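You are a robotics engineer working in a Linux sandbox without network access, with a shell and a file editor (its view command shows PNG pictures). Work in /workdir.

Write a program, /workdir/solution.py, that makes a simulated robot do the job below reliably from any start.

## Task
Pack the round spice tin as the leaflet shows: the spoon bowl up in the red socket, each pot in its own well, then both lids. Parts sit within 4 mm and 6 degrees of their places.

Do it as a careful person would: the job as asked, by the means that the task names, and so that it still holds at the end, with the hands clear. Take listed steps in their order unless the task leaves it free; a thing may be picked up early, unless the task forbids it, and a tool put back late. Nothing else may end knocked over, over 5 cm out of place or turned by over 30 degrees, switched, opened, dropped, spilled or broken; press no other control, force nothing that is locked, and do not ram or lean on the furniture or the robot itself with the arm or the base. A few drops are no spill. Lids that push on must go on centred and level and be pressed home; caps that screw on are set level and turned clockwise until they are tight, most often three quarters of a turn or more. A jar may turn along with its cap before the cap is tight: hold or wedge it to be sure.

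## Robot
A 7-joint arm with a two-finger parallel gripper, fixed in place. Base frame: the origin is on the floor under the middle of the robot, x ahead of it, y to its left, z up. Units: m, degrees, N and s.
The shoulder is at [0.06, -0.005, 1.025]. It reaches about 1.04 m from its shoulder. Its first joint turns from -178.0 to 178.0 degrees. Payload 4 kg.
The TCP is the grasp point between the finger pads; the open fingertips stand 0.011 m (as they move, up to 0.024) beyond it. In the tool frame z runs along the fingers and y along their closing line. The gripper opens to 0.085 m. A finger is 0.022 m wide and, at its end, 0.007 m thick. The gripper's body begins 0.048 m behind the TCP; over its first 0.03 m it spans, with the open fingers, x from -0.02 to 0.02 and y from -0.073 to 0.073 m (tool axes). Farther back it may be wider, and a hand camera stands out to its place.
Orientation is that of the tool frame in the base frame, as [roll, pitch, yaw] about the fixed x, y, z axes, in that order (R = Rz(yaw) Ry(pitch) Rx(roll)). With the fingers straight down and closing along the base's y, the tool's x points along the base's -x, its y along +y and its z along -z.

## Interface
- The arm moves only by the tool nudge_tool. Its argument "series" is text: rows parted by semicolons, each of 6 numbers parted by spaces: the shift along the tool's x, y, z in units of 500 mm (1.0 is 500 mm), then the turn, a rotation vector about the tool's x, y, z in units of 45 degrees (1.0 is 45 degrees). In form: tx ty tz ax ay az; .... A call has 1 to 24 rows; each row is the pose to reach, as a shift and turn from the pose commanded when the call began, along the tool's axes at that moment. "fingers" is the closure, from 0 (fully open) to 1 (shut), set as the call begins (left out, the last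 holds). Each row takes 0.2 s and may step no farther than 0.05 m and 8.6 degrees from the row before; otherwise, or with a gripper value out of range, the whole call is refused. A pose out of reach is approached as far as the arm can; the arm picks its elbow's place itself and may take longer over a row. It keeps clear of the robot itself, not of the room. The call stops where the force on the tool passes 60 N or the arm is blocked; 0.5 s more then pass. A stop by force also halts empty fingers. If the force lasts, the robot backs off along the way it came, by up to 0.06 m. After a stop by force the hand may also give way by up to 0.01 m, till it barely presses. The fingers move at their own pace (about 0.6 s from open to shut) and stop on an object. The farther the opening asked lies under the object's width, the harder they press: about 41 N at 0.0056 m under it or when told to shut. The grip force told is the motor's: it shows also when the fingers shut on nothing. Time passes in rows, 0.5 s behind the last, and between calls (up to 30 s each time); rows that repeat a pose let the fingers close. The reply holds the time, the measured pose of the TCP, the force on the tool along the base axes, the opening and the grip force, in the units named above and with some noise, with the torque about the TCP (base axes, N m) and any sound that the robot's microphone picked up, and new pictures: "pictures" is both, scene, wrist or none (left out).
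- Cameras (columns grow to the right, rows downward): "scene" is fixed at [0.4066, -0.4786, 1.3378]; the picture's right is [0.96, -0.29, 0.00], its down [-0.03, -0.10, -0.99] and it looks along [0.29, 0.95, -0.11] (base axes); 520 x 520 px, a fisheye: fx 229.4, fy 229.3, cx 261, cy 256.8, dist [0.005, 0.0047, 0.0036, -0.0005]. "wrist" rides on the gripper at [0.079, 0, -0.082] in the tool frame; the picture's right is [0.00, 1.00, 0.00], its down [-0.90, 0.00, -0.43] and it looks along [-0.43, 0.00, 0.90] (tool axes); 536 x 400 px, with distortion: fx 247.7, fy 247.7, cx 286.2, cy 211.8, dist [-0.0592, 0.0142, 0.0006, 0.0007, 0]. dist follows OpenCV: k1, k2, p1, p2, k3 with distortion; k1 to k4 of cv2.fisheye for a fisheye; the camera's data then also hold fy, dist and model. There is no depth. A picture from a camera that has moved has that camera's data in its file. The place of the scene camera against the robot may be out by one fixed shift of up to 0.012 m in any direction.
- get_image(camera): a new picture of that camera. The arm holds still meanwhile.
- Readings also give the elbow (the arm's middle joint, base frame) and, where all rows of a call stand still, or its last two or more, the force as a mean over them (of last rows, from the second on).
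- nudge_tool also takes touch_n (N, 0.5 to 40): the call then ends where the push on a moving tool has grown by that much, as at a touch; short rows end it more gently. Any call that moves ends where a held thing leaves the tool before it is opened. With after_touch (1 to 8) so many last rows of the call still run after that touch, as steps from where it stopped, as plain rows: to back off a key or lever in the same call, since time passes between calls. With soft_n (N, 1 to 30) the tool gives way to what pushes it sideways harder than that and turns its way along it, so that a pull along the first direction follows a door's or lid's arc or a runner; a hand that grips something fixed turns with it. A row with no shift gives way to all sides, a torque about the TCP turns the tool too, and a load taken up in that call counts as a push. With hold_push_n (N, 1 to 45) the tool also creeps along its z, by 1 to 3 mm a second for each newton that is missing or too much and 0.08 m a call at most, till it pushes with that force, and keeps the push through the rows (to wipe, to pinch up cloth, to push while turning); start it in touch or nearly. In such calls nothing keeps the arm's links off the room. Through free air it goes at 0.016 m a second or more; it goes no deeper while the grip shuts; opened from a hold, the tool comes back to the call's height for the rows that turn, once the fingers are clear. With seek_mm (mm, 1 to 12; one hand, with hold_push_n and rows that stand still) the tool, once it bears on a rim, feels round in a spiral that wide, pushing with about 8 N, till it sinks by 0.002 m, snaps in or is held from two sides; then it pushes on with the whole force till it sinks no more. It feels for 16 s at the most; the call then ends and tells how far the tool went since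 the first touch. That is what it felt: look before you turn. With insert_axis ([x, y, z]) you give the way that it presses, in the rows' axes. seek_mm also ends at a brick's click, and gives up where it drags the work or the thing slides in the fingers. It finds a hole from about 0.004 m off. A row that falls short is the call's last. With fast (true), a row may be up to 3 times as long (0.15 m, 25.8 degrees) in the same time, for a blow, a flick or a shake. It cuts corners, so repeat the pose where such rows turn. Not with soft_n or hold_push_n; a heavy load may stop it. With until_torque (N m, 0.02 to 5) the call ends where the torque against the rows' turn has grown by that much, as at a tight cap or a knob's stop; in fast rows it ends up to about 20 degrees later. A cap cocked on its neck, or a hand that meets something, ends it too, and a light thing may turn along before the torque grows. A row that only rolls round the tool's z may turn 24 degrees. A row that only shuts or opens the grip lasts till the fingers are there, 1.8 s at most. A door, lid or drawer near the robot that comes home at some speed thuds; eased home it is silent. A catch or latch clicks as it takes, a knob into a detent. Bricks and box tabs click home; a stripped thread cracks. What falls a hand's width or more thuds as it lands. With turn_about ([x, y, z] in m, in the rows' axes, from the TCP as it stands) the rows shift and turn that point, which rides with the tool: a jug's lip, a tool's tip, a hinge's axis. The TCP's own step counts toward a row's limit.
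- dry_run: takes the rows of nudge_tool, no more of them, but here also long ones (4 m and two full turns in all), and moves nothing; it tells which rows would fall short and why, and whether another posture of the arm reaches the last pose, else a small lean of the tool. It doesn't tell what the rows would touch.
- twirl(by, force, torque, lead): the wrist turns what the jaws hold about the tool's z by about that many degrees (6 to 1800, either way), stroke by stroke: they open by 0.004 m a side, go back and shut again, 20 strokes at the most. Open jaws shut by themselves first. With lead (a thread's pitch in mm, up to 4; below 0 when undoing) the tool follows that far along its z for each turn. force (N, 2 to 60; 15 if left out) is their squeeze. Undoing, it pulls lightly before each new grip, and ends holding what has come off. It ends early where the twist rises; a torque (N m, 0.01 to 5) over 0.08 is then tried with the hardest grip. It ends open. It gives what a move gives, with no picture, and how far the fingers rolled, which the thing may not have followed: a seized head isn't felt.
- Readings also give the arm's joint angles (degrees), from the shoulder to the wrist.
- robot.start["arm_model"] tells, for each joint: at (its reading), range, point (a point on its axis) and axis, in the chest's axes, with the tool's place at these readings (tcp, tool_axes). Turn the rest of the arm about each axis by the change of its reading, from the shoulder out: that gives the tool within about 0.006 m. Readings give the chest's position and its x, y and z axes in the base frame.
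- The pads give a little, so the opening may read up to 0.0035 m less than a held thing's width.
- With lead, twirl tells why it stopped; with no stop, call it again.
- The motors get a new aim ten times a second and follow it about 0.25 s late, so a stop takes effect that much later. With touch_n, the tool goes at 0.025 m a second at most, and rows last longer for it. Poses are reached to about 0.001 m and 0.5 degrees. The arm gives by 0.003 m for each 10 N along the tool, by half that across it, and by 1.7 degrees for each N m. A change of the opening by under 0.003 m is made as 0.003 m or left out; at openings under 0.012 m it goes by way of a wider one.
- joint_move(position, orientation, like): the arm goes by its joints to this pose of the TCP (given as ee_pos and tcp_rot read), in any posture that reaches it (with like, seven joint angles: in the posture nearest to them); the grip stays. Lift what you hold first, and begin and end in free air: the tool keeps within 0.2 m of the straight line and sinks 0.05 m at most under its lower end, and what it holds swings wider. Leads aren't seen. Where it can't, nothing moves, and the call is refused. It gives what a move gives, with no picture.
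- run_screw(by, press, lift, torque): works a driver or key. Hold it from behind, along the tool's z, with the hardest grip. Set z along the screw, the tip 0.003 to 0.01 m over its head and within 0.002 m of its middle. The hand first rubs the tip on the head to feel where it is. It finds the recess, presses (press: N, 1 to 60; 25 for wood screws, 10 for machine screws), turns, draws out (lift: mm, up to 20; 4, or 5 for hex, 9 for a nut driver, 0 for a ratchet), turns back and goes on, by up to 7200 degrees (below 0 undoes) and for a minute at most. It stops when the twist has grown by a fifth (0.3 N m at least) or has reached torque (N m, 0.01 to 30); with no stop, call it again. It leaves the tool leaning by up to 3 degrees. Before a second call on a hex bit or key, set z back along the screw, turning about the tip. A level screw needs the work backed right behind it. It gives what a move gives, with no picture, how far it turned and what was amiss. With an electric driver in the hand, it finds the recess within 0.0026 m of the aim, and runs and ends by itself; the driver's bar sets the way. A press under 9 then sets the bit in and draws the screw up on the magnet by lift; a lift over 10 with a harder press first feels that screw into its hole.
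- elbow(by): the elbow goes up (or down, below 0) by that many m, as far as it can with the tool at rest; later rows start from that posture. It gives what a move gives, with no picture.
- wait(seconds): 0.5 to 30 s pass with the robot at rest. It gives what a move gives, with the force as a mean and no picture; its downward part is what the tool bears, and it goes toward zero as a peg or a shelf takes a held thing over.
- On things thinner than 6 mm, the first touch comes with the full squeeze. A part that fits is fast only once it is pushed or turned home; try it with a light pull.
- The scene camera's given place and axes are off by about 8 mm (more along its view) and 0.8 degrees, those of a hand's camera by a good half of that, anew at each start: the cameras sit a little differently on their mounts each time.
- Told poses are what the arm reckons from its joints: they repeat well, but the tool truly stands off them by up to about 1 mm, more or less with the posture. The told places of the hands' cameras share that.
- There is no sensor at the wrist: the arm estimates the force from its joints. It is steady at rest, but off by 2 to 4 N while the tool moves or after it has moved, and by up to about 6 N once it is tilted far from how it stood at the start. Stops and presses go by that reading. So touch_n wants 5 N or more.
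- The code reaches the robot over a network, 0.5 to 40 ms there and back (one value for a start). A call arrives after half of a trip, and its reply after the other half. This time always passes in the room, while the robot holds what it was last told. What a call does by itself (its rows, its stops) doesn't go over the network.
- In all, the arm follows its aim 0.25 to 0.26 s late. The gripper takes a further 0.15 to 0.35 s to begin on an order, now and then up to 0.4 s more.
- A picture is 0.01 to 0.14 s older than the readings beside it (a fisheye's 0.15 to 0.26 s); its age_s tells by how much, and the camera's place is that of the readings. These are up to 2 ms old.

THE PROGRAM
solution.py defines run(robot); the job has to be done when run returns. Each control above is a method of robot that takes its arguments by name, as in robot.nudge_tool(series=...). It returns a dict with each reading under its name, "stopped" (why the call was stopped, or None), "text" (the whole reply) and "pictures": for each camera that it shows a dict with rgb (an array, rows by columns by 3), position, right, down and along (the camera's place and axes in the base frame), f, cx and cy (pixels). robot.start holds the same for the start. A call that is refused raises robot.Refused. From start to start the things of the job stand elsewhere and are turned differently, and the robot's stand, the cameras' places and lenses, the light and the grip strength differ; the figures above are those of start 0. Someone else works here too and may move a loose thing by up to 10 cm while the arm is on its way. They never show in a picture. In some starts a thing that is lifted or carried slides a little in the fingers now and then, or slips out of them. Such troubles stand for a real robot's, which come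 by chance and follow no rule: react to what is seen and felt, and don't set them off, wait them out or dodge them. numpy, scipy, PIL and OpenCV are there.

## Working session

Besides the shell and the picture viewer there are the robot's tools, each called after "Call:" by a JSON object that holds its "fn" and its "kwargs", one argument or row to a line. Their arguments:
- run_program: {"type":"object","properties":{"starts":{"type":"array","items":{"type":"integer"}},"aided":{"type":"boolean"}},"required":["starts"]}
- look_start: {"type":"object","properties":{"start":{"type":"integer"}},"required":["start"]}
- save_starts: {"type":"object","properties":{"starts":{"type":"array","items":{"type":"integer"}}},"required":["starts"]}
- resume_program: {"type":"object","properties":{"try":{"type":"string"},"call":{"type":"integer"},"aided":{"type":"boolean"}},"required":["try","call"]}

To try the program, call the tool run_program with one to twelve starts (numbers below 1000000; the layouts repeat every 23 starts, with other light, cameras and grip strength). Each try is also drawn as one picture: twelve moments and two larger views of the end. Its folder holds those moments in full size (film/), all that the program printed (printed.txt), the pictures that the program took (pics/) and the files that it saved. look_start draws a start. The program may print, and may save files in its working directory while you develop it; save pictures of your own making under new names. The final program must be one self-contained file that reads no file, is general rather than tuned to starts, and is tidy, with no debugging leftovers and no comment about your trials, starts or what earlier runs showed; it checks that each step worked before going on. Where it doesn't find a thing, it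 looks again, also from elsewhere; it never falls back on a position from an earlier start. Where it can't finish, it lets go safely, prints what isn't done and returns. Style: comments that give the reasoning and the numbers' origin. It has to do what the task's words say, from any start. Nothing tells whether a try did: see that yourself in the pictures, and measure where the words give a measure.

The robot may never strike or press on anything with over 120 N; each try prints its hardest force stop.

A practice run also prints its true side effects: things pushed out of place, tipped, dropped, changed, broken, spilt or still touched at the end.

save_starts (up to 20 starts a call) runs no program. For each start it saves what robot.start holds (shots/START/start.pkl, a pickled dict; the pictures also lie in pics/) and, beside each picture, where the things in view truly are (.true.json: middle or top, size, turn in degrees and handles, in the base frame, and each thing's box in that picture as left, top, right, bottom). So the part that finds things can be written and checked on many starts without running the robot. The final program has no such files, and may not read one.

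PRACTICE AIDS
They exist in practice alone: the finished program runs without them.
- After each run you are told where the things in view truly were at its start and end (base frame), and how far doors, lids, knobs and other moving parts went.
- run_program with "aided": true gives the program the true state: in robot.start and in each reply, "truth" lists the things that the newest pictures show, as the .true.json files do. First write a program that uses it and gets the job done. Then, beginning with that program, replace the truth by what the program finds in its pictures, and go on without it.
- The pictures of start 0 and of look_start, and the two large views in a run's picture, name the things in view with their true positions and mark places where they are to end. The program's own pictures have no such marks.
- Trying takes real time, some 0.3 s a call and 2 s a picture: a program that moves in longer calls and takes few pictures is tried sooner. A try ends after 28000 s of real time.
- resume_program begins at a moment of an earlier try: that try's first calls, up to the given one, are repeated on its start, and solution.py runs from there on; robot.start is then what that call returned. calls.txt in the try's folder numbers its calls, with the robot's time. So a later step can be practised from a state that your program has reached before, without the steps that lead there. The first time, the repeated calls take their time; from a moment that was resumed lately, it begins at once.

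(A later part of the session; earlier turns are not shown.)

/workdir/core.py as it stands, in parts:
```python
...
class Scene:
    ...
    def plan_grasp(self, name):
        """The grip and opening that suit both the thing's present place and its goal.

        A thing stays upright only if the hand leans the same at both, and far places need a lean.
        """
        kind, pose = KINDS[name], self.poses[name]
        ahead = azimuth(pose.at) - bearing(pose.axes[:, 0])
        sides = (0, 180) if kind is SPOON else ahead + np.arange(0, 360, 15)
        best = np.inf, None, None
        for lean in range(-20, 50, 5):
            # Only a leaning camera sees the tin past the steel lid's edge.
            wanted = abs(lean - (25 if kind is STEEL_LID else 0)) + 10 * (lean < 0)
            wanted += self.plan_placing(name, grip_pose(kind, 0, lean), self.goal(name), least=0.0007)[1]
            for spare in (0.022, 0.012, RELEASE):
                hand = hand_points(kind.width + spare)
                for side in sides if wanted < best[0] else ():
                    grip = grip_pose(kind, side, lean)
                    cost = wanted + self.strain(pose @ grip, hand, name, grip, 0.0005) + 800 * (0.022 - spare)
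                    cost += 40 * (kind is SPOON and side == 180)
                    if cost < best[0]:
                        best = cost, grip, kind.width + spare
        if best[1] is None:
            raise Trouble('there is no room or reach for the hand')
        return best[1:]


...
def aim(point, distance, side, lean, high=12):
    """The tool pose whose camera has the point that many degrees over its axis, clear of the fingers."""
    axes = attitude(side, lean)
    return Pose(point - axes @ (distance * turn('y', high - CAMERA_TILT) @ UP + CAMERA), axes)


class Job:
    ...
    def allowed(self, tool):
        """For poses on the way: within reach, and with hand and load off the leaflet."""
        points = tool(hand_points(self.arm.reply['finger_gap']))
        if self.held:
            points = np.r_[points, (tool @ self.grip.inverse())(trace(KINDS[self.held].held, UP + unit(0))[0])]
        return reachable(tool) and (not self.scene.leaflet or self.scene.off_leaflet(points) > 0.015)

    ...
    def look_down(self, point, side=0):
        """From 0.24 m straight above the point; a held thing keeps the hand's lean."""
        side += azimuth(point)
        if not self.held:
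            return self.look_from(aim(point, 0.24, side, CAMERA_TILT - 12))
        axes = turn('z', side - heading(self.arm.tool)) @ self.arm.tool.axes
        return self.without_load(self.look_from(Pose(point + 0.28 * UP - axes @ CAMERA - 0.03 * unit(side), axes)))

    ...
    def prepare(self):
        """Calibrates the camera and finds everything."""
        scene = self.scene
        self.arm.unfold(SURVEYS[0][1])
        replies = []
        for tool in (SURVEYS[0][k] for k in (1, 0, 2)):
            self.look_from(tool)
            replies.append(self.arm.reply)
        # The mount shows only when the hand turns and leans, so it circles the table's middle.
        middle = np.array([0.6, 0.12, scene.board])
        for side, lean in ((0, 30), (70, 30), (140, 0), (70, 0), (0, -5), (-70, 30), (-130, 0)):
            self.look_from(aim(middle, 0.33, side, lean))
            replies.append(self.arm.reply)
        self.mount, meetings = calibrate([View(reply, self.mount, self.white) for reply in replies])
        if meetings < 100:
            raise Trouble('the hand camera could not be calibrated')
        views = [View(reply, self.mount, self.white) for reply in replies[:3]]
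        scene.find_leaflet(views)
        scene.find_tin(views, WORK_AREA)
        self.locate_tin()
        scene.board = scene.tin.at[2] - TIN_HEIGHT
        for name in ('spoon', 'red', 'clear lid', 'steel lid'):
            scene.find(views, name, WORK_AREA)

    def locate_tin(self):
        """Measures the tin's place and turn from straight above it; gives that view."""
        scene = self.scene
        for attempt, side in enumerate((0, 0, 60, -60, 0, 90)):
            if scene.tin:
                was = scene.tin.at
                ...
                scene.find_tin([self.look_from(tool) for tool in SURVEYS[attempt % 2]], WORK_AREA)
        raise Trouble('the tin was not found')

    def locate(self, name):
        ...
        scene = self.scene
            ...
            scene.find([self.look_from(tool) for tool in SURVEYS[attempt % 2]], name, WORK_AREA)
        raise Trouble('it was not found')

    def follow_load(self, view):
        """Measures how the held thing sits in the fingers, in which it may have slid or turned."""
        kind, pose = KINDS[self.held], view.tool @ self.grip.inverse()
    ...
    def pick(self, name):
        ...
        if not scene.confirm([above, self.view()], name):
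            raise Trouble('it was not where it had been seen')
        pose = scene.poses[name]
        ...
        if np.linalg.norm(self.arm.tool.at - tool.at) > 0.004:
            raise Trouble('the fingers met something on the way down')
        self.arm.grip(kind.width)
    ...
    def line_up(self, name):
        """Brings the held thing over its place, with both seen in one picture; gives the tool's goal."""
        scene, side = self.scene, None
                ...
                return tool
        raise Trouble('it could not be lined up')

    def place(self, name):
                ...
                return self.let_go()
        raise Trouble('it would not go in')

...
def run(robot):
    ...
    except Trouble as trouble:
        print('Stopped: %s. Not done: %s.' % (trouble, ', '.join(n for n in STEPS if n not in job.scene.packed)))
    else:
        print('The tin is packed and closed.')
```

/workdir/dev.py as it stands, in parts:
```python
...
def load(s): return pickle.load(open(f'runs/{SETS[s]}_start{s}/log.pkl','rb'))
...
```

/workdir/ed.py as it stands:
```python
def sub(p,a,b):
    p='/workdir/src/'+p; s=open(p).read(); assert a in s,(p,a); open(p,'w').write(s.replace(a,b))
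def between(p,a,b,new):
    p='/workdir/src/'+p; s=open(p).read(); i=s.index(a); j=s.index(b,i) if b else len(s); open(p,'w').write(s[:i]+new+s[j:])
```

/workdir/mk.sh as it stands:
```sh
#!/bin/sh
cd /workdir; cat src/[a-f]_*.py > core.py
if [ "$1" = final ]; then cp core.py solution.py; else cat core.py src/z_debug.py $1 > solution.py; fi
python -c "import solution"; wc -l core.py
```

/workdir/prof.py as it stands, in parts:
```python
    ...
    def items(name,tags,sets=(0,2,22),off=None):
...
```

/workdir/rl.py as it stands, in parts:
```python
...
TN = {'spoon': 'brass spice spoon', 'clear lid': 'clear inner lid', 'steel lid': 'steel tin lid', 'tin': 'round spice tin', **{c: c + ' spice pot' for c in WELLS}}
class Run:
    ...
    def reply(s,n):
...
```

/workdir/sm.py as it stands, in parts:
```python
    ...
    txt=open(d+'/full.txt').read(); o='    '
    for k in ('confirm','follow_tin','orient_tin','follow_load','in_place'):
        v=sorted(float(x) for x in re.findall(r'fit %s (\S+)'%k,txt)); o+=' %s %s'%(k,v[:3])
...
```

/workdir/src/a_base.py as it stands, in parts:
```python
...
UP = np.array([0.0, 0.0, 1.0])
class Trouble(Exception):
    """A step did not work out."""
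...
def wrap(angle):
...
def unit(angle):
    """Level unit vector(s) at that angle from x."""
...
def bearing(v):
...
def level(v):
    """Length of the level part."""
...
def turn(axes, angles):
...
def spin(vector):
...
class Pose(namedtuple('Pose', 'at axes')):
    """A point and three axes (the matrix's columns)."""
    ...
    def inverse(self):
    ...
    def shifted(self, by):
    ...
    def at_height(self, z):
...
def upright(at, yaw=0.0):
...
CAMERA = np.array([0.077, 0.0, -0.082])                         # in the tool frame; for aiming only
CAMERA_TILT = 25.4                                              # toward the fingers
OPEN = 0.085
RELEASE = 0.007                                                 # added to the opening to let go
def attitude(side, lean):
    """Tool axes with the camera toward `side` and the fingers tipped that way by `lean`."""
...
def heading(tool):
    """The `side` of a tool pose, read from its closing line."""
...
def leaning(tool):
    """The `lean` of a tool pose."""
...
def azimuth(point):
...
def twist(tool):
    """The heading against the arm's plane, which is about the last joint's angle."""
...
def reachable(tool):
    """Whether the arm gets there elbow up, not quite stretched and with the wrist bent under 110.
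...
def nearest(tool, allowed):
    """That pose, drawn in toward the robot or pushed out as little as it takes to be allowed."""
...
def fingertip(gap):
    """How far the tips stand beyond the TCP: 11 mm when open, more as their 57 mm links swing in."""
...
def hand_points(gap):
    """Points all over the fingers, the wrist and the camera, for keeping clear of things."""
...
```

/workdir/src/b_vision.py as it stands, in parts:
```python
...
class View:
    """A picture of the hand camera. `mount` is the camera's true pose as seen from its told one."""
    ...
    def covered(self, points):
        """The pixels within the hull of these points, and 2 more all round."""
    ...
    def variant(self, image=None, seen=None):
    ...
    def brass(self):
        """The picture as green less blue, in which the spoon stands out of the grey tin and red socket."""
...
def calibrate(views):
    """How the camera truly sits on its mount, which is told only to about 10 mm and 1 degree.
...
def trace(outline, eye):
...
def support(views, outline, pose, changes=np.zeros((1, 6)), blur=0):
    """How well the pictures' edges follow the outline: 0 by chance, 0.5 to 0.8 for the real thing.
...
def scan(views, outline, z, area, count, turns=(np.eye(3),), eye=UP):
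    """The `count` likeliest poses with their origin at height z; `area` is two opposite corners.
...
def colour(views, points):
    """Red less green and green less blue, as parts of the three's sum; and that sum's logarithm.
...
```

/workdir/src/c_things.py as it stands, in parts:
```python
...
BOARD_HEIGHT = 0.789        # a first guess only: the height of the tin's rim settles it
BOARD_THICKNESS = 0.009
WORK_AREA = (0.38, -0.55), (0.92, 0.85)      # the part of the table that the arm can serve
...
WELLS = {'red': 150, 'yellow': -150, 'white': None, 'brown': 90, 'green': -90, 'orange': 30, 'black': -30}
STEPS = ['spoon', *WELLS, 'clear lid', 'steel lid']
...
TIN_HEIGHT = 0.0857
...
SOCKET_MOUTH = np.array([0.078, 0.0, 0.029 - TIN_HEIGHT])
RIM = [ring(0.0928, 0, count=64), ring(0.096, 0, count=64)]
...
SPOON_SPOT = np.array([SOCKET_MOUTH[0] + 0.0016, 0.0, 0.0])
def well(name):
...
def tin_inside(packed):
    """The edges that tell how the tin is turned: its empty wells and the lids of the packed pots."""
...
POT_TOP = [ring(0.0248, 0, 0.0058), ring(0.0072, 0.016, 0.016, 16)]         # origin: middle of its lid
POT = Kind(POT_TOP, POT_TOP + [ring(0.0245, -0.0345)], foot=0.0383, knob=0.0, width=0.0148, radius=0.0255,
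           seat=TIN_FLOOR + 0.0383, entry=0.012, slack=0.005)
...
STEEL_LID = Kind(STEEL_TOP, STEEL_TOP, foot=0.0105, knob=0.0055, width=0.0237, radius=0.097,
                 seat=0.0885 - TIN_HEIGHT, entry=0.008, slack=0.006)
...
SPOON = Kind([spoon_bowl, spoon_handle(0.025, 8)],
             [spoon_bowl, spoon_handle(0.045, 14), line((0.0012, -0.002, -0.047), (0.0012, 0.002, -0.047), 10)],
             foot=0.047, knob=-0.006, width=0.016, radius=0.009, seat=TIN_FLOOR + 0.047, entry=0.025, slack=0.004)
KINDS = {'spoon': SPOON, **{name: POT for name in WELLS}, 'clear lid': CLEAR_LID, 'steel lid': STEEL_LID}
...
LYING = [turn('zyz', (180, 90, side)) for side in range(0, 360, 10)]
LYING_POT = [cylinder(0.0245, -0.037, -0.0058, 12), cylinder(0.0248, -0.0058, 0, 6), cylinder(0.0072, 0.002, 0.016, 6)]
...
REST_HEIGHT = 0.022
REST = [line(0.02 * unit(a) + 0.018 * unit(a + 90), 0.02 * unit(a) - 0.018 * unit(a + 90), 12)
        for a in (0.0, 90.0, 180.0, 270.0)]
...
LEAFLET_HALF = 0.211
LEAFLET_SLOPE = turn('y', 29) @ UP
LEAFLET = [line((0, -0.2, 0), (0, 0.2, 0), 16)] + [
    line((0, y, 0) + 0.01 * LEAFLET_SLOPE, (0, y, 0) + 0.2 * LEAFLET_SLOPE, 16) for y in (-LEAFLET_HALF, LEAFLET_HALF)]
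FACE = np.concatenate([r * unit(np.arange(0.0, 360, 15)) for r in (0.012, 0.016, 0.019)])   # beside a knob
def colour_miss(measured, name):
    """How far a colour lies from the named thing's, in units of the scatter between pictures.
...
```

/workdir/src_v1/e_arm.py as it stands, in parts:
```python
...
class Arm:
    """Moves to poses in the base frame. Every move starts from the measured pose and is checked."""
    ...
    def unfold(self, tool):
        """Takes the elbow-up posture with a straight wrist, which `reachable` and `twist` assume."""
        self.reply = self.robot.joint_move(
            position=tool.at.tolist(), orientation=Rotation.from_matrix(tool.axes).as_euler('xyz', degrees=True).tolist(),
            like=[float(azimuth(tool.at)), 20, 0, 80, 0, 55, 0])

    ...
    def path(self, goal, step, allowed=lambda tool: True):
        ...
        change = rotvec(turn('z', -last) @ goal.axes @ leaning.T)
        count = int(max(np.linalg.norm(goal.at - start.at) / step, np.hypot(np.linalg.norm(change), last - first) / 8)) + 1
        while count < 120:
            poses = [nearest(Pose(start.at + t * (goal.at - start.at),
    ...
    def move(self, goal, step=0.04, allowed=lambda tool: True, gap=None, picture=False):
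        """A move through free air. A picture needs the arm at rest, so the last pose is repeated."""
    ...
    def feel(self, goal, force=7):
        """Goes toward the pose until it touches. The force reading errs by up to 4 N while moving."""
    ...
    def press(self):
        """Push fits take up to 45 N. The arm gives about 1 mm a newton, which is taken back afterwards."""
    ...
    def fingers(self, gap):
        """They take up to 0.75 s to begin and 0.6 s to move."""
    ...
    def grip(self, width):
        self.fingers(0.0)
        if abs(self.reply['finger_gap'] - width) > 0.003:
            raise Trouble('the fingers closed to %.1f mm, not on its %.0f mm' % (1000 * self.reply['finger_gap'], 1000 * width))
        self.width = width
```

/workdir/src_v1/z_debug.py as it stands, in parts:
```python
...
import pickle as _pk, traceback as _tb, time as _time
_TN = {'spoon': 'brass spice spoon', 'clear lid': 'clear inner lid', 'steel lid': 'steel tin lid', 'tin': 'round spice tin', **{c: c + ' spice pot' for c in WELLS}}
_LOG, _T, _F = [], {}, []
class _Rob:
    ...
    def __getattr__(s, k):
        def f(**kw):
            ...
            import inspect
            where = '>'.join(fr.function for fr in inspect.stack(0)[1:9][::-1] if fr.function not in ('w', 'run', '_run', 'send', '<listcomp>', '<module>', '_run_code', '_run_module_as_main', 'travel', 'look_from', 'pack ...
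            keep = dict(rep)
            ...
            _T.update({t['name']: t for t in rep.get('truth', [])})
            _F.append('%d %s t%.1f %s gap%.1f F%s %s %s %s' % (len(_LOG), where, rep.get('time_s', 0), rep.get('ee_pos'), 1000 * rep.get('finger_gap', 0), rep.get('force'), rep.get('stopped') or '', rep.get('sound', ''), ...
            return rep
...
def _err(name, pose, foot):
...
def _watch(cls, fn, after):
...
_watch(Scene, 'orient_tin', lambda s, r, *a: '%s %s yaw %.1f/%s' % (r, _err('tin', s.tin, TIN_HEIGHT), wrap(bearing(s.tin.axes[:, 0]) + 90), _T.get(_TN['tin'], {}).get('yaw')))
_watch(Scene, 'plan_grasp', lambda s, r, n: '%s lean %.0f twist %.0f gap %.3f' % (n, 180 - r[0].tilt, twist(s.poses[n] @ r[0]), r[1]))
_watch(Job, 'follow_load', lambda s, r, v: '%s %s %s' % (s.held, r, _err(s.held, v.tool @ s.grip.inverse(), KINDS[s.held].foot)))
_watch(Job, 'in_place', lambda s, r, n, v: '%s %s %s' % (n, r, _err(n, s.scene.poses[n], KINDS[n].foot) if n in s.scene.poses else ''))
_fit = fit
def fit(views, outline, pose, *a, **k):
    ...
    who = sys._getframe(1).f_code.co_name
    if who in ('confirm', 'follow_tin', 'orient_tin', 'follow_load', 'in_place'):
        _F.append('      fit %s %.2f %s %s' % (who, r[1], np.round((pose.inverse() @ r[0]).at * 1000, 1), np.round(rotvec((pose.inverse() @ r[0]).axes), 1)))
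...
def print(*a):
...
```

```bash
cd /workdir && cat > src/d_scene.py <<'E'


def grip_pose(kind, side, lean):
    """The tool that holds a thing, in the thing's frame."""
    axes, sin, cos = attitude(side, lean), abs(np.sin(np.radians(lean))), np.cos(np.radians(lean))
    if kind is SPOON:
        # Off the pads' middle, which keeps the knuckles from the tin's wall; and over all the bowl's
        # length, unless the spoon lies flat and only the fingertips can get beside it.
        depth = 0.0045 if abs(lean) > 50 else 0.0105
        return Pose(-axes @ (-0.0055, 0, fingertip(kind.width) - depth), axes)
    # The knob passes through the pads' last 24 mm, and the fingers stay 2 mm off the lid under it.
    middle = (kind.knob + 0.002 + 0.011 * sin + max(0.012 * cos, -kind.radius * cos)) * UP
    return Pose(middle - (fingertip(kind.width) - 0.012) * axes[:, 2], axes)


def square(centre, half):
    return centre[:2] - half, centre[:2] + half


def best_of(found):
    """The (pose, support) pair with the most support."""
    return max(found, key=lambda pair: pair[1], default=(None, 0))


def cheapest(plans):
    """The (tool pose, cost) pair with the least cost."""
    return min(plans, key=lambda plan: plan[1])


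class Scene:
    """Where things are, as last seen, and which hand poses that allows."""

    def __init__(self):
        self.board = BOARD_HEIGHT
        self.tin = self.leaflet = None
        self.poses = {}         # the spoon, pots and lids, wherever they are
        self.homes = {}         # where each stood before the hand touched it; only these may have fallen
        self.packed = []

    # ------------------------------------------------------------------------------- finding things

    def find_tin(self, views, area):
        """Searches for the rim; the tin's turn stays as it was."""
        pose, score = best_of(fit(views, RIM, pose, (0.002, 0.002, 0.003))
                              for pose in scan(views, RIM, self.board + TIN_HEIGHT, area, 2))
        if score < 0.4:
            return False
        self.tin = Pose(pose.at, self.tin.axes if self.tin else np.eye(3))
        return True

    def follow_tin(self, view, height=0.001):
        """Refines the tin's place; False if it is no longer there."""
        pose, score = fit([view], RIM, self.tin, (0.001, 0.001, height), blurs=(1, 1, 0, 0, 0, 0))
        if score < 0.45 or level(pose.at - self.tin.at) > 0.004:
            return False
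        self.tin = pose.at_height(self.tin.at[2])
        return True

    def orient_tin(self, view):
        """The wells give the tin's turn but for sixths of a circle; the red socket settles those."""
        inside = tin_inside(self.packed)
        turns = np.outer(np.arange(-30, 30, 1.5), (0, 0, 0, 0, 0, 1))
        tin = self.tin @ upright((0, 0, 0), turns[np.argmax(support([view], inside, self.tin, turns, 1)), 5])
        if not self.homes:      # later on the socket may be hidden, and the turn is known
            sixths = [tin @ upright((0, 0, 0), 60 * k) for k in range(6)]
            red = np.array([colour([view], pose(SOCKET_MOUTH + 0.3 * FACE))[0] for pose in sixths])
            red[red > 1] = 0        # hidden
            if red.max() < np.sort(red)[-2] + 0.05:
                return False
            tin = sixths[np.argmax(red)]
        turned, score = fit([view], inside, tin, 0.0005, (0, 0, 1), blurs=(1, 0, 0, 0, 0))
        self.tin = Pose(self.tin.at, turned.axes)
        return score > 0.2

    def find_leaflet(self, views):
        """It stands behind the tin, along the board; the hand has to keep off it."""
        foot = upright((0, 0, self.board - BOARD_THICKNESS))
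        places = np.array([(x, y, 0, 0, 0, 0) for x in np.arange(0.6, 0.95, 0.005)
                           for y in np.arange(-0.4, 0.8, 0.007)])
        scores = np.concatenate([support(views, LEAFLET, foot, part, 2) for part in np.array_split(places, 8)])
        foot = foot.shifted(places[np.argmax(scores), :3])
        self.leaflet = fit(views, LEAFLET, foot, (0.003, 0.003, 0), (0, 0, 1))[0]

    def stands(self, pose, foot, raised=0.008):
        """Whether a thing with its origin there is on the table, the board or something that much higher."""
        return -BOARD_THICKNESS - 0.006 < pose.at[2] - foot - self.board < raised

    def inside(self, pose):
        return level(pose.at - self.tin.at) < 0.096

    def candidates(self, views, name, area, count):
        """Standing things of that kind, with their support. Once handled, it may be askew or on the tin."""
        kind, handled = KINDS[name], name in self.homes
        heights = [self.board + kind.foot - (BOARD_THICKNESS / 2 if kind is POT else 0)]
        heights += [self.tin.at[2] + kind.seat + over for over in (0, kind.entry) if handled]
        found = [fit(views, kind.outline, pose, (0.002, 0.002, 0.004), (3 * handled, 3 * handled, 0))
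                 for z in heights for pose in scan(views, kind.outline[:1], z, area, count)]
        return sorted(((pose, score) for pose, score in found
                       if score > 0.27 and self.stands(pose, kind.foot, 0.1 if handled else 0.008)),
                      key=lambda pair: -pair[1])

    def find_pots(self, views, name, area):
        """Gives each colour to one of the pots in sight, so that all fit best."""
        found = [(pose, score) for pose, score in self.candidates(views, name, area, 14)
                 if not self.inside(pose) or support(views, POT_TOP[1:], pose)[0] > 0.35]    # wells have no knob
        found = [f for k, f in enumerate(found) if all(level(f[0].at - g[0].at) > 0.03 for g in found[:k])]
        shades = [colour(views, pose(FACE)) for pose, _ in found]
        # In units of the colours' scatter, a poor outline costs up to 3 and leaving a colour out 4.5.
        doubts = [10 * max(0.57 - score, 0) for _, score in found]
        cost = [[colour_miss(shade, pot) + doubt for shade, doubt in zip(shades, doubts)] + [4.5] * len(WELLS)
                for pot in WELLS]
        return {pot: found[k][0] for pot, k in zip(WELLS, linear_sum_assignment(cost)[1]) if k < len(found)}

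    def find_lid(self, views, name, area):
        """Plates and saucers are round too, so the knob has to show as well."""
        pose, score = best_of((pose, score + support(views, KINDS[name].outline[-1:], pose)[0])
                              for pose, score in self.candidates(views, name, area, 3))
        return {name: pose} if score > 0.75 else {}

    def find_spoon(self, views, name, area):
        """From above the spoon is a mere sliver, so it is looked for in its wooden rest."""
        turns = [turn('z', angle) for angle in range(-40, 50, 10)]
        found = [fit(views, REST, pose, 0.002, (0, 0, 4))
                 for pose in scan(views, REST, self.board + REST_HEIGHT, area, 4, turns)]
        rest, score = best_of((pose, score) for pose, score in found if self.stands(pose, REST_HEIGHT)
                              and colour_miss(colour(views, pose(0.85 * FACE)), 'rest') < 2.5)
        return {name: rest.at_height(self.board + 0.004 + SPOON.foot)} if score > 0.4 else {}

    def fit_fallen(self, views, name, pose, rise):
        """The spoon may lie across something, so its slope is less sure than a pot's."""
        if name == 'spoon':
            return fit([view.brass() for view in views], SPOON.held, pose, (2 * rise, 0.002, 0.002), (4, 8, 0), -0.02)
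        return fit(views, LYING_POT, pose, (rise, 0.002, 0.002), (4, 3, 0))

    def find_fallen(self, views, name, area):
        """A lying thing looks different from each side, so the area is searched in tiles of 9 cm."""
        outline, z = (SPOON.held, self.board + 0.002) if name == 'spoon' else (LYING_POT, self.board + 0.021)
        found = []
        for x, y in itertools.product(*(np.arange(low + 0.04, high, 0.09) for low, high in zip(*area))):
            tile = np.array([x, y, z])
            view = min(views, key=lambda view: level(view.camera.at - tile))
            view = view.brass() if name == 'spoon' else view
            found += [self.fit_fallen(views, name, pose, 0.004)
                      for pose in scan([view], outline, z, square(tile, 0.045), 2, LYING, view.camera.at - tile)]
        pose, score = best_of(found)
        return {name: pose} if score > 0.36 else {}

    def find(self, views, name, area):
        """Searches the area for that thing; notes it and any other pots that turn up."""
        kind = KINDS[name]
        finder = self.find_pots if kind is POT else self.find_spoon if kind is SPOON else self.find_lid
        found = finder(views, name, area)
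        if name in self.homes and (kind is SPOON or kind is POT and name not in found):
            found.update(self.find_fallen(views, name, area))
        self.poses.update({other: pose for other, pose in found.items() if other not in self.packed})
        return name in found

    def confirm(self, views, name):
        """Refines a thing's pose from close by; False if the newest view doesn't show it there."""
        kind, known, handled = KINDS[name], self.poses[name], name in self.homes
        outline, least = kind.outline, 0.3 if kind is SPOON else 0.38
        if known.tilt > 50:
            pose, _ = self.fit_fallen(views, name, known, 0.002)
            outline, least = SPOON.held if kind is SPOON else LYING_POT, 0.3
        elif kind is SPOON:     # at first it is square to its rest; if it slid back in, it may face anywhere
            pose, _ = best_of(fit(views, outline, known @ upright((0, 0, 0), yaw), (0.0015, 0.0015, 0),
                                  (0, 0, 10 if handled else 2)) for yaw in (range(-75, 90, 25) if handled else [0]))
        else:
            pose, _ = fit(views, outline, known, (0.001, 0.001, 0.002), (handled, handled, 0))
        newest = views[-1].brass() if kind is SPOON and known.tilt > 50 else views[-1]
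        if support([newest], outline, pose)[0] < least or level(pose.at - known.at) > 0.005:
            return False
        self.poses[name] = pose
        return True

    def goal(self, name):
        """The thing's place in the tin; the spoon's hollow faces the wall, as on the leaflet."""
        at = SPOON_SPOT if name == 'spoon' else well(name) if name in WELLS else np.zeros(3)
        return self.tin @ upright(at + KINDS[name].seat * UP, 180)

    def seated(self, view, name):
        """Whether the view shows a pot or lid in its place. One picture tells height and tilt only for a lid."""
        goal, is_lid = self.goal(name), name not in WELLS
        pose, score = fit([view], KINDS[name].outline, goal, (0.0015, 0.0015, 0.002 * is_lid), (is_lid, is_lid, 0))
        return score > 0.3 and np.linalg.norm(pose.at - goal.at) < 0.0035 and pose.tilt < 3

    # ------------------------------------------------------------------------------ choosing poses

    def off_leaflet(self, points):
        q = self.leaflet.inverse()(points)
        front = q @ np.cross(LEAFLET_SLOPE, (0, 1, 0))
        return np.hypot(np.maximum(front, 0), np.maximum(np.abs(q[:, 1]) - LEAFLET_HALF, 0)).min()

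    def room(self, tool, hand, name):
        """How far the hand's points stay from everything but the named thing."""
        points = tool(hand)

        def off(centre, inner, outer, top):
            r = level(points - centre)
            return np.hypot(np.maximum(np.maximum(inner - r, r - outer), 0), np.maximum(points[:, 2] - top, 0)).min()

        rim = self.tin.at
        if self.inside(tool):       # there is a ledge, 22 mm down, for the clear lid
            gaps = [off(rim, 0.0928, 0.13, rim[2]), off(rim, 0.089, 0.13, rim[2] - 0.022)]
        else:
            gaps = [off(rim, 0, 0.096, rim[2])]
        for other in {*self.poses, *self.packed} - {name}:
            kind, at = KINDS[other], (self.goal(other) if other in self.packed else self.poses[other]).at
            gaps += [off(at, 0, kind.radius, at[2] + kind.knob), off(at, 0, kind.width / 2, at[2] + kind.knob + 0.02)]
        return min(*gaps, self.off_leaflet(points))

    def aloft(self, tool, name=None, grip=None):
        """That pose raised until the hand and what it holds pass well over the tin's rim."""
        hanging = tool.at[2] - tool(hand_points(0.02))[:, 2].min()
        if name:
            hanging = max(hanging, tool.at[2] - (tool @ grip.inverse()).at[2] + KINDS[name].foot)
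        return tool.at_height(max(tool.at[2], self.tin.at[2] + hanging + 0.022))

    def strain(self, tool, hand, name, grip, least):
        """A cost for working in that pose, which rises as room or reach get tight."""
        if abs(twist(tool)) > 170 or not reachable(tool):
            return np.inf
        high = self.aloft(tool, name, grip)
        room, drawn_in = self.room(tool, hand, name), level(nearest(high, reachable).at - high.at)
        if room < least or drawn_in > 0.025:
            return np.inf
        return 2000 * max(0.008 - room, 0) + 1500 * drawn_in + abs(twist(tool)) / 15

    def plan_placing(self, name, grip, goal, sides=range(0, 360, 15), least=0.0001):
        """The cheapest tool pose that puts the held thing at the goal, and its cost."""
        hand = hand_points(KINDS[name].width + RELEASE)
        if name == 'spoon':
            # Pushed onto the socket's floor it would swivel, so it is let go over it, as high as the
            # knuckles need. The socket is 25 mm deep and guides it from there.
            for drop in np.arange(0.0015, 0.014, 0.001):
                tool = (goal @ grip).shifted(drop * UP)
                cost = self.strain(tool, hand, name, grip, least) + 8000 * drop
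                if cost < np.inf:
                    break
            return tool, cost
        tools = [goal @ upright((0, 0, 0), side - heading(goal @ grip)) @ grip for side in sides]    # it is round
        return cheapest((tool, self.strain(tool, hand, name, grip, least)) for tool in tools)

    def grips(self, name):
        """Ways to hold a thing, each with what it costs later on."""
        kind, pose = KINDS[name], self.poses[name]
        if pose.tilt > 50:
            # A fallen thing is taken from above, best with the camera toward its top. The spoon is
            # too flat for fingers at unequal heights; a pot is righted more easily from its knob's side.
            leans, rolls = ((90, 80, 100, 70), [0]) if kind is SPOON else ((60, 75, 90, 105), (0, -15, 15, -30, 30))
            for lean, roll in itertools.product(leans, rolls):
                cost = abs(lean - leans[0]) / 3 + abs(roll)
                yield grip_pose(kind, 180 + roll, lean), cost
                if lean <= 90:
                    yield grip_pose(kind, roll, -lean), cost + 15
            return
        # A thing stays upright only if the hand leans the same at both ends, and far places need a lean.
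        ahead = azimuth(pose.at) - bearing(pose.axes[:, 0])
        for lean in range(-20, 50, 5):
            # Only a leaning camera sees the tin past the steel lid's edge.
            cost = abs(lean - (25 if kind is STEEL_LID else 0)) + 10 * (lean < 0)
            cost += self.plan_placing(name, grip_pose(kind, 0, lean), self.goal(name), least=0.0007)[1]
            for side in (0, 180) if kind is SPOON else ahead + np.arange(0, 360, 15):
                yield grip_pose(kind, side, lean), cost + 40 * (kind is SPOON and side == 180)

    def plan_grasp(self, name):
        """The grip and opening that suit both the thing's present place and its goal."""
        best = np.inf, None, None
        for grip, later in sorted(self.grips(name), key=lambda pair: pair[1]):
            for spare in (0.022, 0.012, RELEASE) if later < best[0] else ():
                gap = KINDS[name].width + spare
                cost = self.strain(self.poses[name] @ grip, hand_points(gap), name, grip, 0.0005)
                cost += later + 800 * (0.022 - spare)
                if cost < best[0]:
                    best = cost, grip, gap
        if best[1] is None:
            raise Trouble('there is no room or reach for the hand')
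        return best[1:]
E
cat > src/f_job.py <<'E'


# ----------------------------------------------------------------------------------------- the job

# Looks over the table, 0.36 m above it, with the camera straight down; and from elsewhere.
SURVEYS = [[Pose(np.array([x, y, z]), attitude(0, lean)) for y in ys] for x, z, lean, ys in (
    (0.52, 1.14, 24, (-0.15, 0.12, 0.42)), (0.54, 1.07, 22, (0.47, 0.26, 0.02, -0.24)))]


def aim(point, distance, side, lean, high=12):
    """The tool pose whose camera has the point that many degrees over its axis, clear of the fingers."""
    axes = attitude(side, lean)
    return Pose(point - axes @ (distance * turn('y', high - CAMERA_TILT) @ UP + CAMERA), axes)


class Job:
    def __init__(self, robot):
        self.arm, self.scene = Arm(robot), Scene()
        self.mount, self.white = upright((0, 0, 0)), None
        self.held = self.grip = None        # the thing in the hand, and the tool's pose in its frame
        self.prepared = False

    # ----------------------------------------------------------------------------------- travelling

    def load_points(self, tool):
        return (tool @ self.grip.inverse())(trace(KINDS[self.held].held, UP + unit(0))[0])

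    def allowed(self, tool):
        """For poses on the way: within reach, and with hand and load off the leaflet."""
        points = tool(hand_points(self.arm.reply['finger_gap']))
        if self.held:
            points = np.r_[points, self.load_points(tool)]
        return reachable(tool) and (not self.scene.leaflet or self.scene.off_leaflet(points) > 0.015)

    def aloft(self, tool):
        return self.scene.aloft(tool, self.held, self.grip) if self.scene.tin else tool

    def lift(self):
        high = self.aloft(self.arm.tool)
        if high.at[2] > self.arm.tool.at[2] + 0.005:
            self.arm.move(high, step=0.02, allowed=reachable)

    def travel(self, tool, **options):
        """Straight up first, then across to over that pose. A hand that leans far swings round righted."""
        self.lift()
        for end in (self.arm.tool, tool):
            if abs(leaning(end)) > 47:
                self.arm.move(self.aloft(Pose(end.at, attitude(heading(end), 0))), allowed=self.allowed)
        self.arm.move(self.aloft(tool), allowed=self.allowed, **options)

    # -------------------------------------------------------------------------------------- looking

    def view(self):
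        view = View(self.arm.reply, self.mount, self.white)
        self.white = view.white
        return view

    def look_from(self, tool):
        self.travel(tool, gap=None if self.held else OPEN, picture=True)
        return self.view()

    def look_down(self, point, side=0):
        """From 0.24 m straight above the point; a held thing keeps the hand's lean."""
        side += azimuth(point)
        if not self.held:
            return self.look_from(aim(point, 0.24, side, CAMERA_TILT - 12))
        axes = turn('z', side - heading(self.arm.tool)) @ self.arm.tool.axes
        return self.without_load(self.look_from(Pose(point + 0.28 * UP - axes @ CAMERA - 0.03 * unit(side), axes)))

    def without_load(self, view):
        if self.held in (None, 'clear lid'):
            return view
        return view.variant(seen=~view.covered(self.load_points(view.tool)))

    def prepare(self):
        """Calibrates the camera and finds everything."""
        scene = self.scene
        self.arm.unfold(SURVEYS[0][1])
        # The mount shows only when the hand turns and leans, so it also circles the table's middle.
        circle = [aim(np.array([0.6, 0.12, scene.board]), 0.33, side, lean) for side, lean in
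                  ((0, 30), (70, 30), (140, 0), (70, 0), (0, -5), (-70, 30), (-130, 0))]
        replies = []
        for tool in [SURVEYS[0][k] for k in (1, 0, 2)] + circle:
            self.look_from(tool)
            replies.append(self.arm.reply)
        self.mount, meetings = calibrate([View(reply, upright((0, 0, 0)), self.white) for reply in replies])
        if meetings < 100:
            raise Trouble('the hand camera could not be calibrated')
        views = [View(reply, self.mount, self.white) for reply in replies[:3]]
        scene.find_leaflet(views)
        scene.find_tin(views, WORK_AREA)
        self.locate_tin()
        scene.board = scene.tin.at[2] - TIN_HEIGHT
        for name in ('spoon', 'red', 'clear lid', 'steel lid'):
            scene.find(views, name, WORK_AREA)
        self.prepared = True

    def locate_tin(self, first_side=0):
        """Measures the tin's place and turn from straight above it; gives that view."""
        scene = self.scene
        for attempt, side in enumerate((first_side, 0, 60, -60, 0, 90)):
            if scene.tin:
                was = scene.tin.at
                view = self.look_down(was - 0.07 * UP, side)
                if scene.find_tin([view], square(was, 0.13)):
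                    if level(scene.tin.at - was) < 0.02 and scene.orient_tin(view):
                        return view
                    continue
            if not self.held:
                scene.find_tin([self.look_from(tool) for tool in SURVEYS[attempt % 2]], WORK_AREA)
        raise Trouble('the tin was not found')

    def locate(self, name):
        """Finds a thing where it was, else near there, else anywhere; gives views of it from above."""
        scene, handled = self.scene, name in self.scene.homes
        for survey in SURVEYS + [None]:
            for _ in range(3):
                if name not in scene.poses:
                    break
                was = scene.poses[name].at
                views = [self.look_down(was)]
                if handled:     # it may lie at any height, which takes a second, slanting look
                    views.append(self.look_from(aim(was, 0.2, azimuth(was) + 30, 40)))
                if not scene.find(views, name, square(was, 0.13)):
                    del scene.poses[name]
                elif level(scene.poses[name].at - was) < 0.03:
                    if not handled or scene.confirm(views, name):
                        return views
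                    del scene.poses[name]
            if survey:
                scene.find([self.look_from(tool) for tool in survey], name, WORK_AREA)
        raise Trouble('it was not found')

    def follow_load(self, view):
        """Measures how the held thing sits in the fingers, in which it may have slid or turned."""
        kind, pose = KINDS[self.held], view.tool @ self.grip.inverse()
        if kind is SPOON:
            pose, score = fit([view.brass()], kind.held, pose, (0, 0.001, 0.002), (4, 4, 0),
                              blurs=(2, 1, 1, 1, 0, 0, 0, 0))
        else:
            # One picture shows depth and tilt less well than the grasp did, unless they have changed:
            # it can sink in the fingers, or swing about them, 10 mm up the knob.
            pose = pose @ upright((0, 0, 0), heading(view.tool) - bearing(pose.axes[:, 0]))
            still, score = fit([view], kind.held, pose, (0.001, 0.0005, 0), blurs=(1, 0, 0, 0, 0))
            slid, better = fit([view], kind.held, pose, (0.0007, 0.0007, 0.003), (2, 5, 0), kind.knob + 0.01)
            pose, score = (slid, better) if better > score + 0.05 else (still, score)
        if score > 0.28:
            self.grip = pose.inverse() @ view.tool
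        return score > 0.28

    # --------------------------------------------------------------------------- picking and placing

    def pick(self, name):
        scene = self.scene
        views = self.locate(name)
        grip, gap = scene.plan_grasp(name)
        tool = scene.poses[name] @ grip
        self.travel(scene.aloft(tool, name, grip), gap=gap)
        # A last look with the fingertips just over it: it may have been moved meanwhile.
        over = 0.045 if scene.poses[name].tilt > 50 else 0.032
        self.arm.move(tool.shifted(over * UP), step=0.025, picture=True)
        if not scene.confirm(views + [self.view()], name):
            raise Trouble('it was not where it had been seen')
        pose = scene.poses[name]
        scene.homes.setdefault(name, pose)
        tool = pose @ grip
        self.arm.move(tool.shifted((over - 0.008) * UP))
        self.arm.feel(tool, 10)
        if np.linalg.norm(self.arm.tool.at - tool.at) > 0.005:
            raise Trouble('the fingers met something on the way down')
        self.arm.grip(KINDS[name].width)
        held = self.arm.tool.inverse() @ scene.poses.pop(name)
        self.held, self.grip = name, Pose(held.at * (1, 0, 1), held.axes).inverse()     # the pads centre it
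        self.lift()

    def line_up(self, name):
        """Brings the held thing over its place, with both seen in one picture; gives the tool's goal."""
        scene = self.scene
        for _ in range(4):
            tool, cost = scene.plan_placing(name, self.grip, scene.goal(name))
            if cost == np.inf:
                raise Trouble('there is no room or reach for the hand')
            short = 0.06 if name == 'steel lid' else 0       # it hides the tin, so look from short of it
            view = self.look_from(tool.shifted(-short * unit(heading(tool))))
            self.follow_load(view)
            if not scene.follow_tin(self.without_load(view), 0 if short else 0.001):
                self.locate_tin()
                continue
            tool, cost = scene.plan_placing(name, self.grip, scene.goal(name), [heading(tool)])
            if cost < np.inf:
                return tool
        raise Trouble('it could not be lined up')

    def place(self, name):
        scene, kind = self.scene, KINDS[name]

        def before_entry(tool, clear):
            return tool.at_height((scene.goal(name) @ self.grip).at[2] + kind.entry + clear)

        # If it catches on an edge it is lifted, lined up afresh, and tried a little to the side.
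        for aside in ((0, 0), (0, 0), (0.0015, 0), (-0.0015, 0), (0, 0.0015), (0, -0.0015)):
            tool = self.line_up(name)
            self.arm.move(self.aloft(tool), allowed=reachable)
            self.arm.feel(before_entry(tool, 0.007), 10)
            if self.arm.tool.at[2] > before_entry(tool, 0.015).at[2]:
                continue
            if kind is SPOON:       # its tip swings easily, and shows best just over the socket
                self.arm.move(self.arm.tool, picture=True)
                view = self.view()
                if not (self.follow_load(view) and scene.follow_tin(view)):
                    continue
                tool, cost = scene.plan_placing(name, self.grip, scene.goal(name))
                if cost == np.inf:
                    continue
            tool = tool.shifted(np.r_[aside, 0])
            self.arm.move(before_entry(tool, 0.005), step=0.01)
            self.arm.feel(tool if kind is SPOON else tool.shifted(-0.006 * UP))
            if self.arm.tool.at[2] < tool.at[2] + kind.slack:
                if kind is STEEL_LID:
                    self.arm.press()
                return self.let_go()
        raise Trouble('it would not go in')

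    def let_go(self, spare=RELEASE):
        name = self.held
        self.scene.poses[name] = upright((self.arm.tool @ self.grip.inverse()).at)
        self.held = self.grip = None
        self.arm.fingers(KINDS[name].width + spare)
        self.lift()

    def put_down(self):
        """Sets the held thing down where it or one like it stood at first; failing that, right below."""
        scene, kind = self.scene, KINDS[self.held]
        tool, cost = cheapest(scene.plan_placing(self.held, self.grip, home, least=0.005)
                              for name, home in scene.homes.items() if KINDS[name] is kind)
        if cost < np.inf:
            self.travel(tool)
        else:
            tool = self.arm.tool
        self.arm.feel(tool.at_height(scene.board - BOARD_THICKNESS + kind.foot + self.grip.at[2]))
        self.let_go(2 * RELEASE)

    # ------------------------------------------------------------------------------ setting to rights

    def stand_pot(self):
        """Stands up a pot that was taken lying.

        It tips over only past 48 degrees, so it may be let go up to 30 short of upright, which
        keeps the hand's lean moderate.
        """
        lean = leaning(self.grip)
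        short = np.sign(lean) * np.clip(abs(lean) - 50, 0, 30)
        self.grip = Pose(np.zeros(3), spin(-short * self.grip.axes[:, 1])) @ self.grip
        self.put_down()

    def swing_spoon(self):
        """Brings a spoon that was taken lying into line with the fingers.

        Held by its bowl's edges it swivels, so its handle is hung into the tin and drawn out over the
        rim by a hand that leans 60 degrees. With the bowl 27 mm over the rim, the 47 mm handle stays
        off the tin's ledge and ends at 55 degrees.
        """
        sign, bowl = np.sign(leaning(self.grip)), self.grip.inverse().at
        ways = [[Pose(self.scene.tin.at + 0.027 * UP - sign * out * unit(side) - axes @ bowl, axes)
                 for out in (0.04, 0.145)] for side in range(0, 360, 15) for axes in [attitude(side, 60 * sign)]]
        ways = [way for way in ways if all(map(self.allowed, way + [self.aloft(way[0])]))]
        if not ways:
            raise Trouble('there is no room or reach for the hand')
        start, end = min(ways, key=lambda way: abs(twist(way[0])))
        self.travel(start)
        self.arm.move(start, step=0.02)
        self.arm.feel(end, 10)
        axes = attitude(0, 5 * sign)
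        self.grip = Pose(-axes @ bowl, axes)

    def settle_spoon(self):
        """Whether the spoon stands in the socket. It can lean there by 8 degrees, and is then set upright."""
        scene = self.scene
        for tries_left in (3, 2, 1, 0):
            self.locate_tin()
            tool, cost = cheapest(scene.plan_placing('spoon', grip_pose(SPOON, 0, lean), scene.goal('spoon'))
                                  for lean in (0, 5, 10))
            view = self.look_from(tool)
            goal = scene.goal('spoon')
            pose, score = fit([view.brass()], SPOON.outline, goal, (0.003, 0.0015, 0), (0, 0, 8))
            if score < 0.33 or not scene.follow_tin(view):
                return False
            off = scene.goal('spoon').inverse()(pose.at)
            # Upright within 2 mm; at 6 degrees the bowl would be 4 mm from the socket's axis.
            if level(off) < 0.002 or not tries_left and level(off - (0.0016, 0, 0)) < 0.004:
                return True
            if tries_left and cost < np.inf:
                # Led inward and back out by its bowl, its handle is wiped upright on the socket's sides.
                inward = goal.axes[:, 0]
                tool = tool.shifted(scene.goal('spoon').at - goal.at + max(off[0], 0) * inward)
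                self.travel(tool, gap=SPOON.width + RELEASE)
                self.arm.move(tool.shifted(0.02 * UP), step=0.025)
                self.arm.feel(tool, 10)
                self.arm.grip(SPOON.width)
                for bowl in (0.004, 0):
                    self.arm.move(tool.shifted((bowl - off[0]) * inward + 0.0015 * UP), step=0.002)
                self.arm.fingers(SPOON.width + RELEASE)
        raise Trouble('it leans in the socket')

    def recover(self):
        """Leaves the hand empty and high."""
        if self.held and self.arm.reply['finger_gap'] > 0.0015:
            return self.put_down()
        if self.held:       # it fell, so the search begins under the hand
            self.scene.poses[self.held] = upright(self.arm.tool.at).at_height(self.scene.homes[self.held].at[2])
        self.held = self.grip = None
        self.arm.fingers(max(self.arm.reply['finger_gap'], SPOON.width + RELEASE))
        self.lift()

    # ---------------------------------------------------------------------------------------- steps

    def check(self, name):
        """Looks over a placed lid or all placed pots. What isn't seated, seen from two sides, is to be done again."""
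        scene = self.scene
        doubts = [pot for pot in scene.packed if pot in WELLS] if name in WELLS else [name]
        for side in (0, 70):
            view = self.locate_tin(side) if name in WELLS else self.look_down(scene.tin.at - 0.07 * UP, side)
            if name == 'clear lid':
                scene.follow_tin(view)
            doubts = [thing for thing in doubts if not scene.seated(view, thing)]
            if not doubts:
                return
        self.reopen(doubts)

    def reopen(self, names):
        for name in names:
            self.scene.packed.remove(name)
            self.scene.poses[name] = self.scene.goal(name)
        raise Trouble('not in place: ' + ', '.join(names))

    def pack(self, name):
        """One attempt at a step; for a pot that has fallen over, it ends with standing it up."""
        scene = self.scene
        if name == 'spoon' and name in scene.homes and self.settle_spoon():
            return scene.packed.append(name)
        if name == 'clear lid' and name not in scene.homes and not self.settle_spoon():      # before it is covered
            self.reopen(['spoon'])
        self.pick(name)
        if abs(leaning(self.grip)) > 50:
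            if name != 'spoon':
                return self.stand_pot()
            self.swing_spoon()
        self.place(name)
        if name == 'spoon' and not self.settle_spoon():
            raise Trouble('it is not in the socket')
        scene.packed.append(name)
        if name != 'spoon':
            self.check(name)

    def open_steps(self):
        return [name for name in STEPS if name not in self.scene.packed]


def run(robot):
    job, attempts = Job(robot), Counter()

    def attempt(label, action, *arguments):
        try:
            action(*arguments)
        except (Trouble, robot.Refused) as trouble:
            print('%s: %s' % (label, trouble))
            return False
        return True

    while job.open_steps():
        step = job.open_steps()[0] if job.prepared else 'first look'
        attempts[step] += 1
        if attempts[step] > 8:
            break
        if not (attempt(step, job.pack, step) if job.prepared else attempt(step, job.prepare)):
            any(attempt('letting go', job.recover) for _ in range(3))
    attempt('withdrawing', job.travel, SURVEYS[0][1])
    print('Not done: %s.' % ', '.join(job.open_steps()) if job.open_steps() else 'The tin is packed and closed.')
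E
python - <<'E'
from ed import *
sub('z_debug.py',"""_watch(Job, 'in_place', lambda s, r, n, v: '%s %s %s' % (n, r, _err(n, s.scene.poses[n], KINDS[n].foot) if n in s.scene.poses else ''))""",
"""_watch(Scene, 'seated', lambda s, r, v, n: '%s %s' % (n, r))
def _spoon(s):
    t = _T.get(_TN['spoon'])
    if not t: return ''
    q = s.scene.tin.inverse()(t['centre']) * 1000
    return 'x %.1f y %.1f tilt %d yaw %.0f' % (q[0] - 78, q[1], t['tilt'], wrap(t['yaw'] - bearing(s.scene.tin.axes[:, 0]) - 90))
_watch(Job, 'settle_spoon', lambda s, r: '%s %s' % (r, _spoon(s)))
_watch(Scene, 'find_fallen', lambda s, r, v, n, a: '%s %s' % (n, _err(n, r[n], KINDS[n].foot) if r else None))""")
sub('z_debug.py',"'follow_load', 'in_place')","'follow_load', 'seated', 'settle_spoon')")
sub('z_debug.py',"""(n, 180 - r[0].tilt, twist""","""(n, leaning(r[0]), twist""")
sub('z_debug.py',"'travel', 'look_from', 'pack')","'travel', 'look_from', 'pack', 'attempt', '<genexpr>')")
sub('z_debug.py',"inspect.stack(0)[1:9]","inspect.stack(0)[1:12]")
E
sed -i "s/'follow_load','in_place'/'follow_load','seated','settle_spoon'/" sm.py; ./mk.sh; awk 'length>120{print FILENAME": "FNR": "length}' src/[a-f]*.py; cat t7.py
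```

```text
1269 core.py
src/e_arm.py: 19: 122
src/e_arm.py: 38: 123
src/e_arm.py: 83: 128
from t5 import *
for s in FULL:
    L=full(s); t0=time.time(); v0=View(L[1][1],mount(s)); V=[View(r,mount(s),v0.white) for n,r in L[:3]]; T={}
    for n,r in L[:3]: T.update(tr(r))
    sc=Scene(); sc.find_leaflet(V); sc.find_tin(V,WORK_AREA); v=View(L[3][1],mount(s),v0.white); a=sc.find_tin([v],square(sc.tin.at,0.13)); b=sc.orient_tin(v)
    sc.board=sc.tin.at[2]-TIN_HEIGHT
    for n in ('spoon','red','clear lid','steel lid'): sc.find(V,n,WORK_AREA)
    TN={'spoon': 'spoon rest', 'clear lid': 'clear inner lid', 'steel lid': 'steel tin lid', **{c: c + ' spice pot' for c in WELLS}}
    print(s,a,b,'yaw %.1f'%wrap(bearing(sc.tin.axes[:,0])+90),T['round spice tin']['yaw'],'board %.4f'%sc.board,'leaf',(sc.leaflet.at-T['long blue board']['centre'])[:2],'errs',[round(1000*float(level(sc.poses[n].at-T[TN[n]]['centre'])),1) if n in sc.poses else None for n in STEPS],round(time.time()-t0,1))
    t0=time.time(); out=''
    for n in [n for n in STEPS if n in sc.poses]:
        g,gap=sc.plan_grasp(n); tl,c=sc.plan_placing(n,g,sc.goal(n))
        out+=' %s L%.0f d%.0f t%.0f>%.0f c%.0f|'%(n[:3],np.degrees(np.arcsin(g.axes[2,0])),1000*((tl@g.inverse()).at-sc.goal(n).at)[2],twist(sc.poses[n]@g),twist(tl),c); sc.poses[n]=sc.goal(n)
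    print('   ',out,round(time.time()-t0,1))
```

```bash
cd /workdir && python - <<'E'
from ed import *
sub('f_job.py',"""        self.arm.feel(tool.at_height(scene.board - BOARD_THICKNESS + kind.foot + self.grip.at[2]))
""","""        self.arm.feel(tool.at_height(scene.board))
""")
sub('f_job.py',"""        self.arm.fingers(max(self.arm.reply['finger_gap'], SPOON.width + RELEASE))
        self.lift()""","""        if self.arm.reply['finger_force'] > 1:
            self.arm.fingers(self.arm.reply['finger_gap'] + RELEASE)
        self.arm.width = None
        self.lift()""")
sub('e_arm.py',"""        self.reply = self.robot.joint_move(
            position=tool.at.tolist(), orientation=Rotation.from_matrix(tool.axes).as_euler('xyz', degrees=True).tolist(),
            like=[float(azimuth(tool.at)), 20, 0, 80, 0, 55, 0])""","""        angles = Rotation.from_matrix(tool.axes).as_euler('xyz', degrees=True)
        self.reply = self.robot.joint_move(position=tool.at.tolist(), orientation=angles.tolist(),
                                           like=[float(azimuth(tool.at)), 20, 0, 80, 0, 55, 0])""")
sub('e_arm.py',"""        count = int(max(np.linalg.norm(goal.at - start.at) / step, np.hypot(np.linalg.norm(change), last - first) / 8)) + 1
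""","""        angle = np.hypot(np.linalg.norm(change), last - first)
        count = int(max(np.linalg.norm(goal.at - start.at) / step, angle / 8)) + 1      # a row: 50 mm, 8.6 degrees
""")
sub('e_arm.py',"""        if abs(self.reply['finger_gap'] - width) > 0.003:
            raise Trouble('the fingers closed to %.1f mm, not on its %.0f mm' % (1000 * self.reply['finger_gap'], 1000 * width))
""","""        gap = self.reply['finger_gap']
        if abs(gap - width) > 0.003:
            raise Trouble('the fingers closed to %.1f mm, not on its %.0f mm' % (1000 * gap, 1000 * width))
""")
E
./mk.sh; cat > t7.py <<'E'
from rl import *
import json,time
for s in range(23):
    T={}
    for c in ('scene','wrist'):
        d=json.load(open(f'shots/{s}/pics/000_{c}.true.json')); d=d if isinstance(d,list) else d.get('things',d)
        T.update({t['name']:t for t in d})
    b=np.array(T['long blue board']['centre']); t=T[TN['tin']]
    sc=Scene(); sc.tin=upright(np.r_[t['centre'][:2],0.789+TIN_HEIGHT],t['yaw']-90); sc.leaflet=upright((b[0]+0.13,b[1]+0.19,0.78))
    sc.poses['spoon']=upright((b[0]+0.05,b[1]-0.172,0.84),0)
    sc.poses['yellow']=upright((b[0]-0.05,b[1]-0.172,0.8273),0)
    t0=time.time(); g,gap=sc.plan_grasp('spoon'); tl,c=sc.plan_placing('spoon',g,sc.goal('spoon'))
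    t2,c2=cheapest(sc.plan_placing('spoon', grip_pose(SPOON, 0, lean), sc.goal('spoon')) for lean in (0,5,10))
    print(s,'L%.0f drop %.1f tw %.0f>%.0f gap %.3f room %.1f | settle L%.0f drop %.1f'%(leaning(g),1000*((tl@g.inverse()).at-sc.goal('spoon').at)[2],twist(sc.poses['spoon']@g),twist(tl),gap,1000*sc.room(tl,hand_points(0.023),'spoon'),leaning(t2),1000*((t2@grip_pose(SPOON,0,leaning(t2)).inverse()).at-sc.goal('spoon').at)[2]),round(time.time()-t0,1))
E
python t7.py
```

```text
1273 core.py
0 L-5 drop 4.5 tw 2>-17 gap 0.038 room 0.7 | settle L0 drop 8.5 0.1Traceback (most recent call last):
  File "/workdir/t7.py", line 8, in <module>
    b=np.array(T['long blue board']['centre']); t=T[TN['tin']]
               ~^^^^^^^^^^^^^^^^^^^
KeyError: 'long blue board'
```

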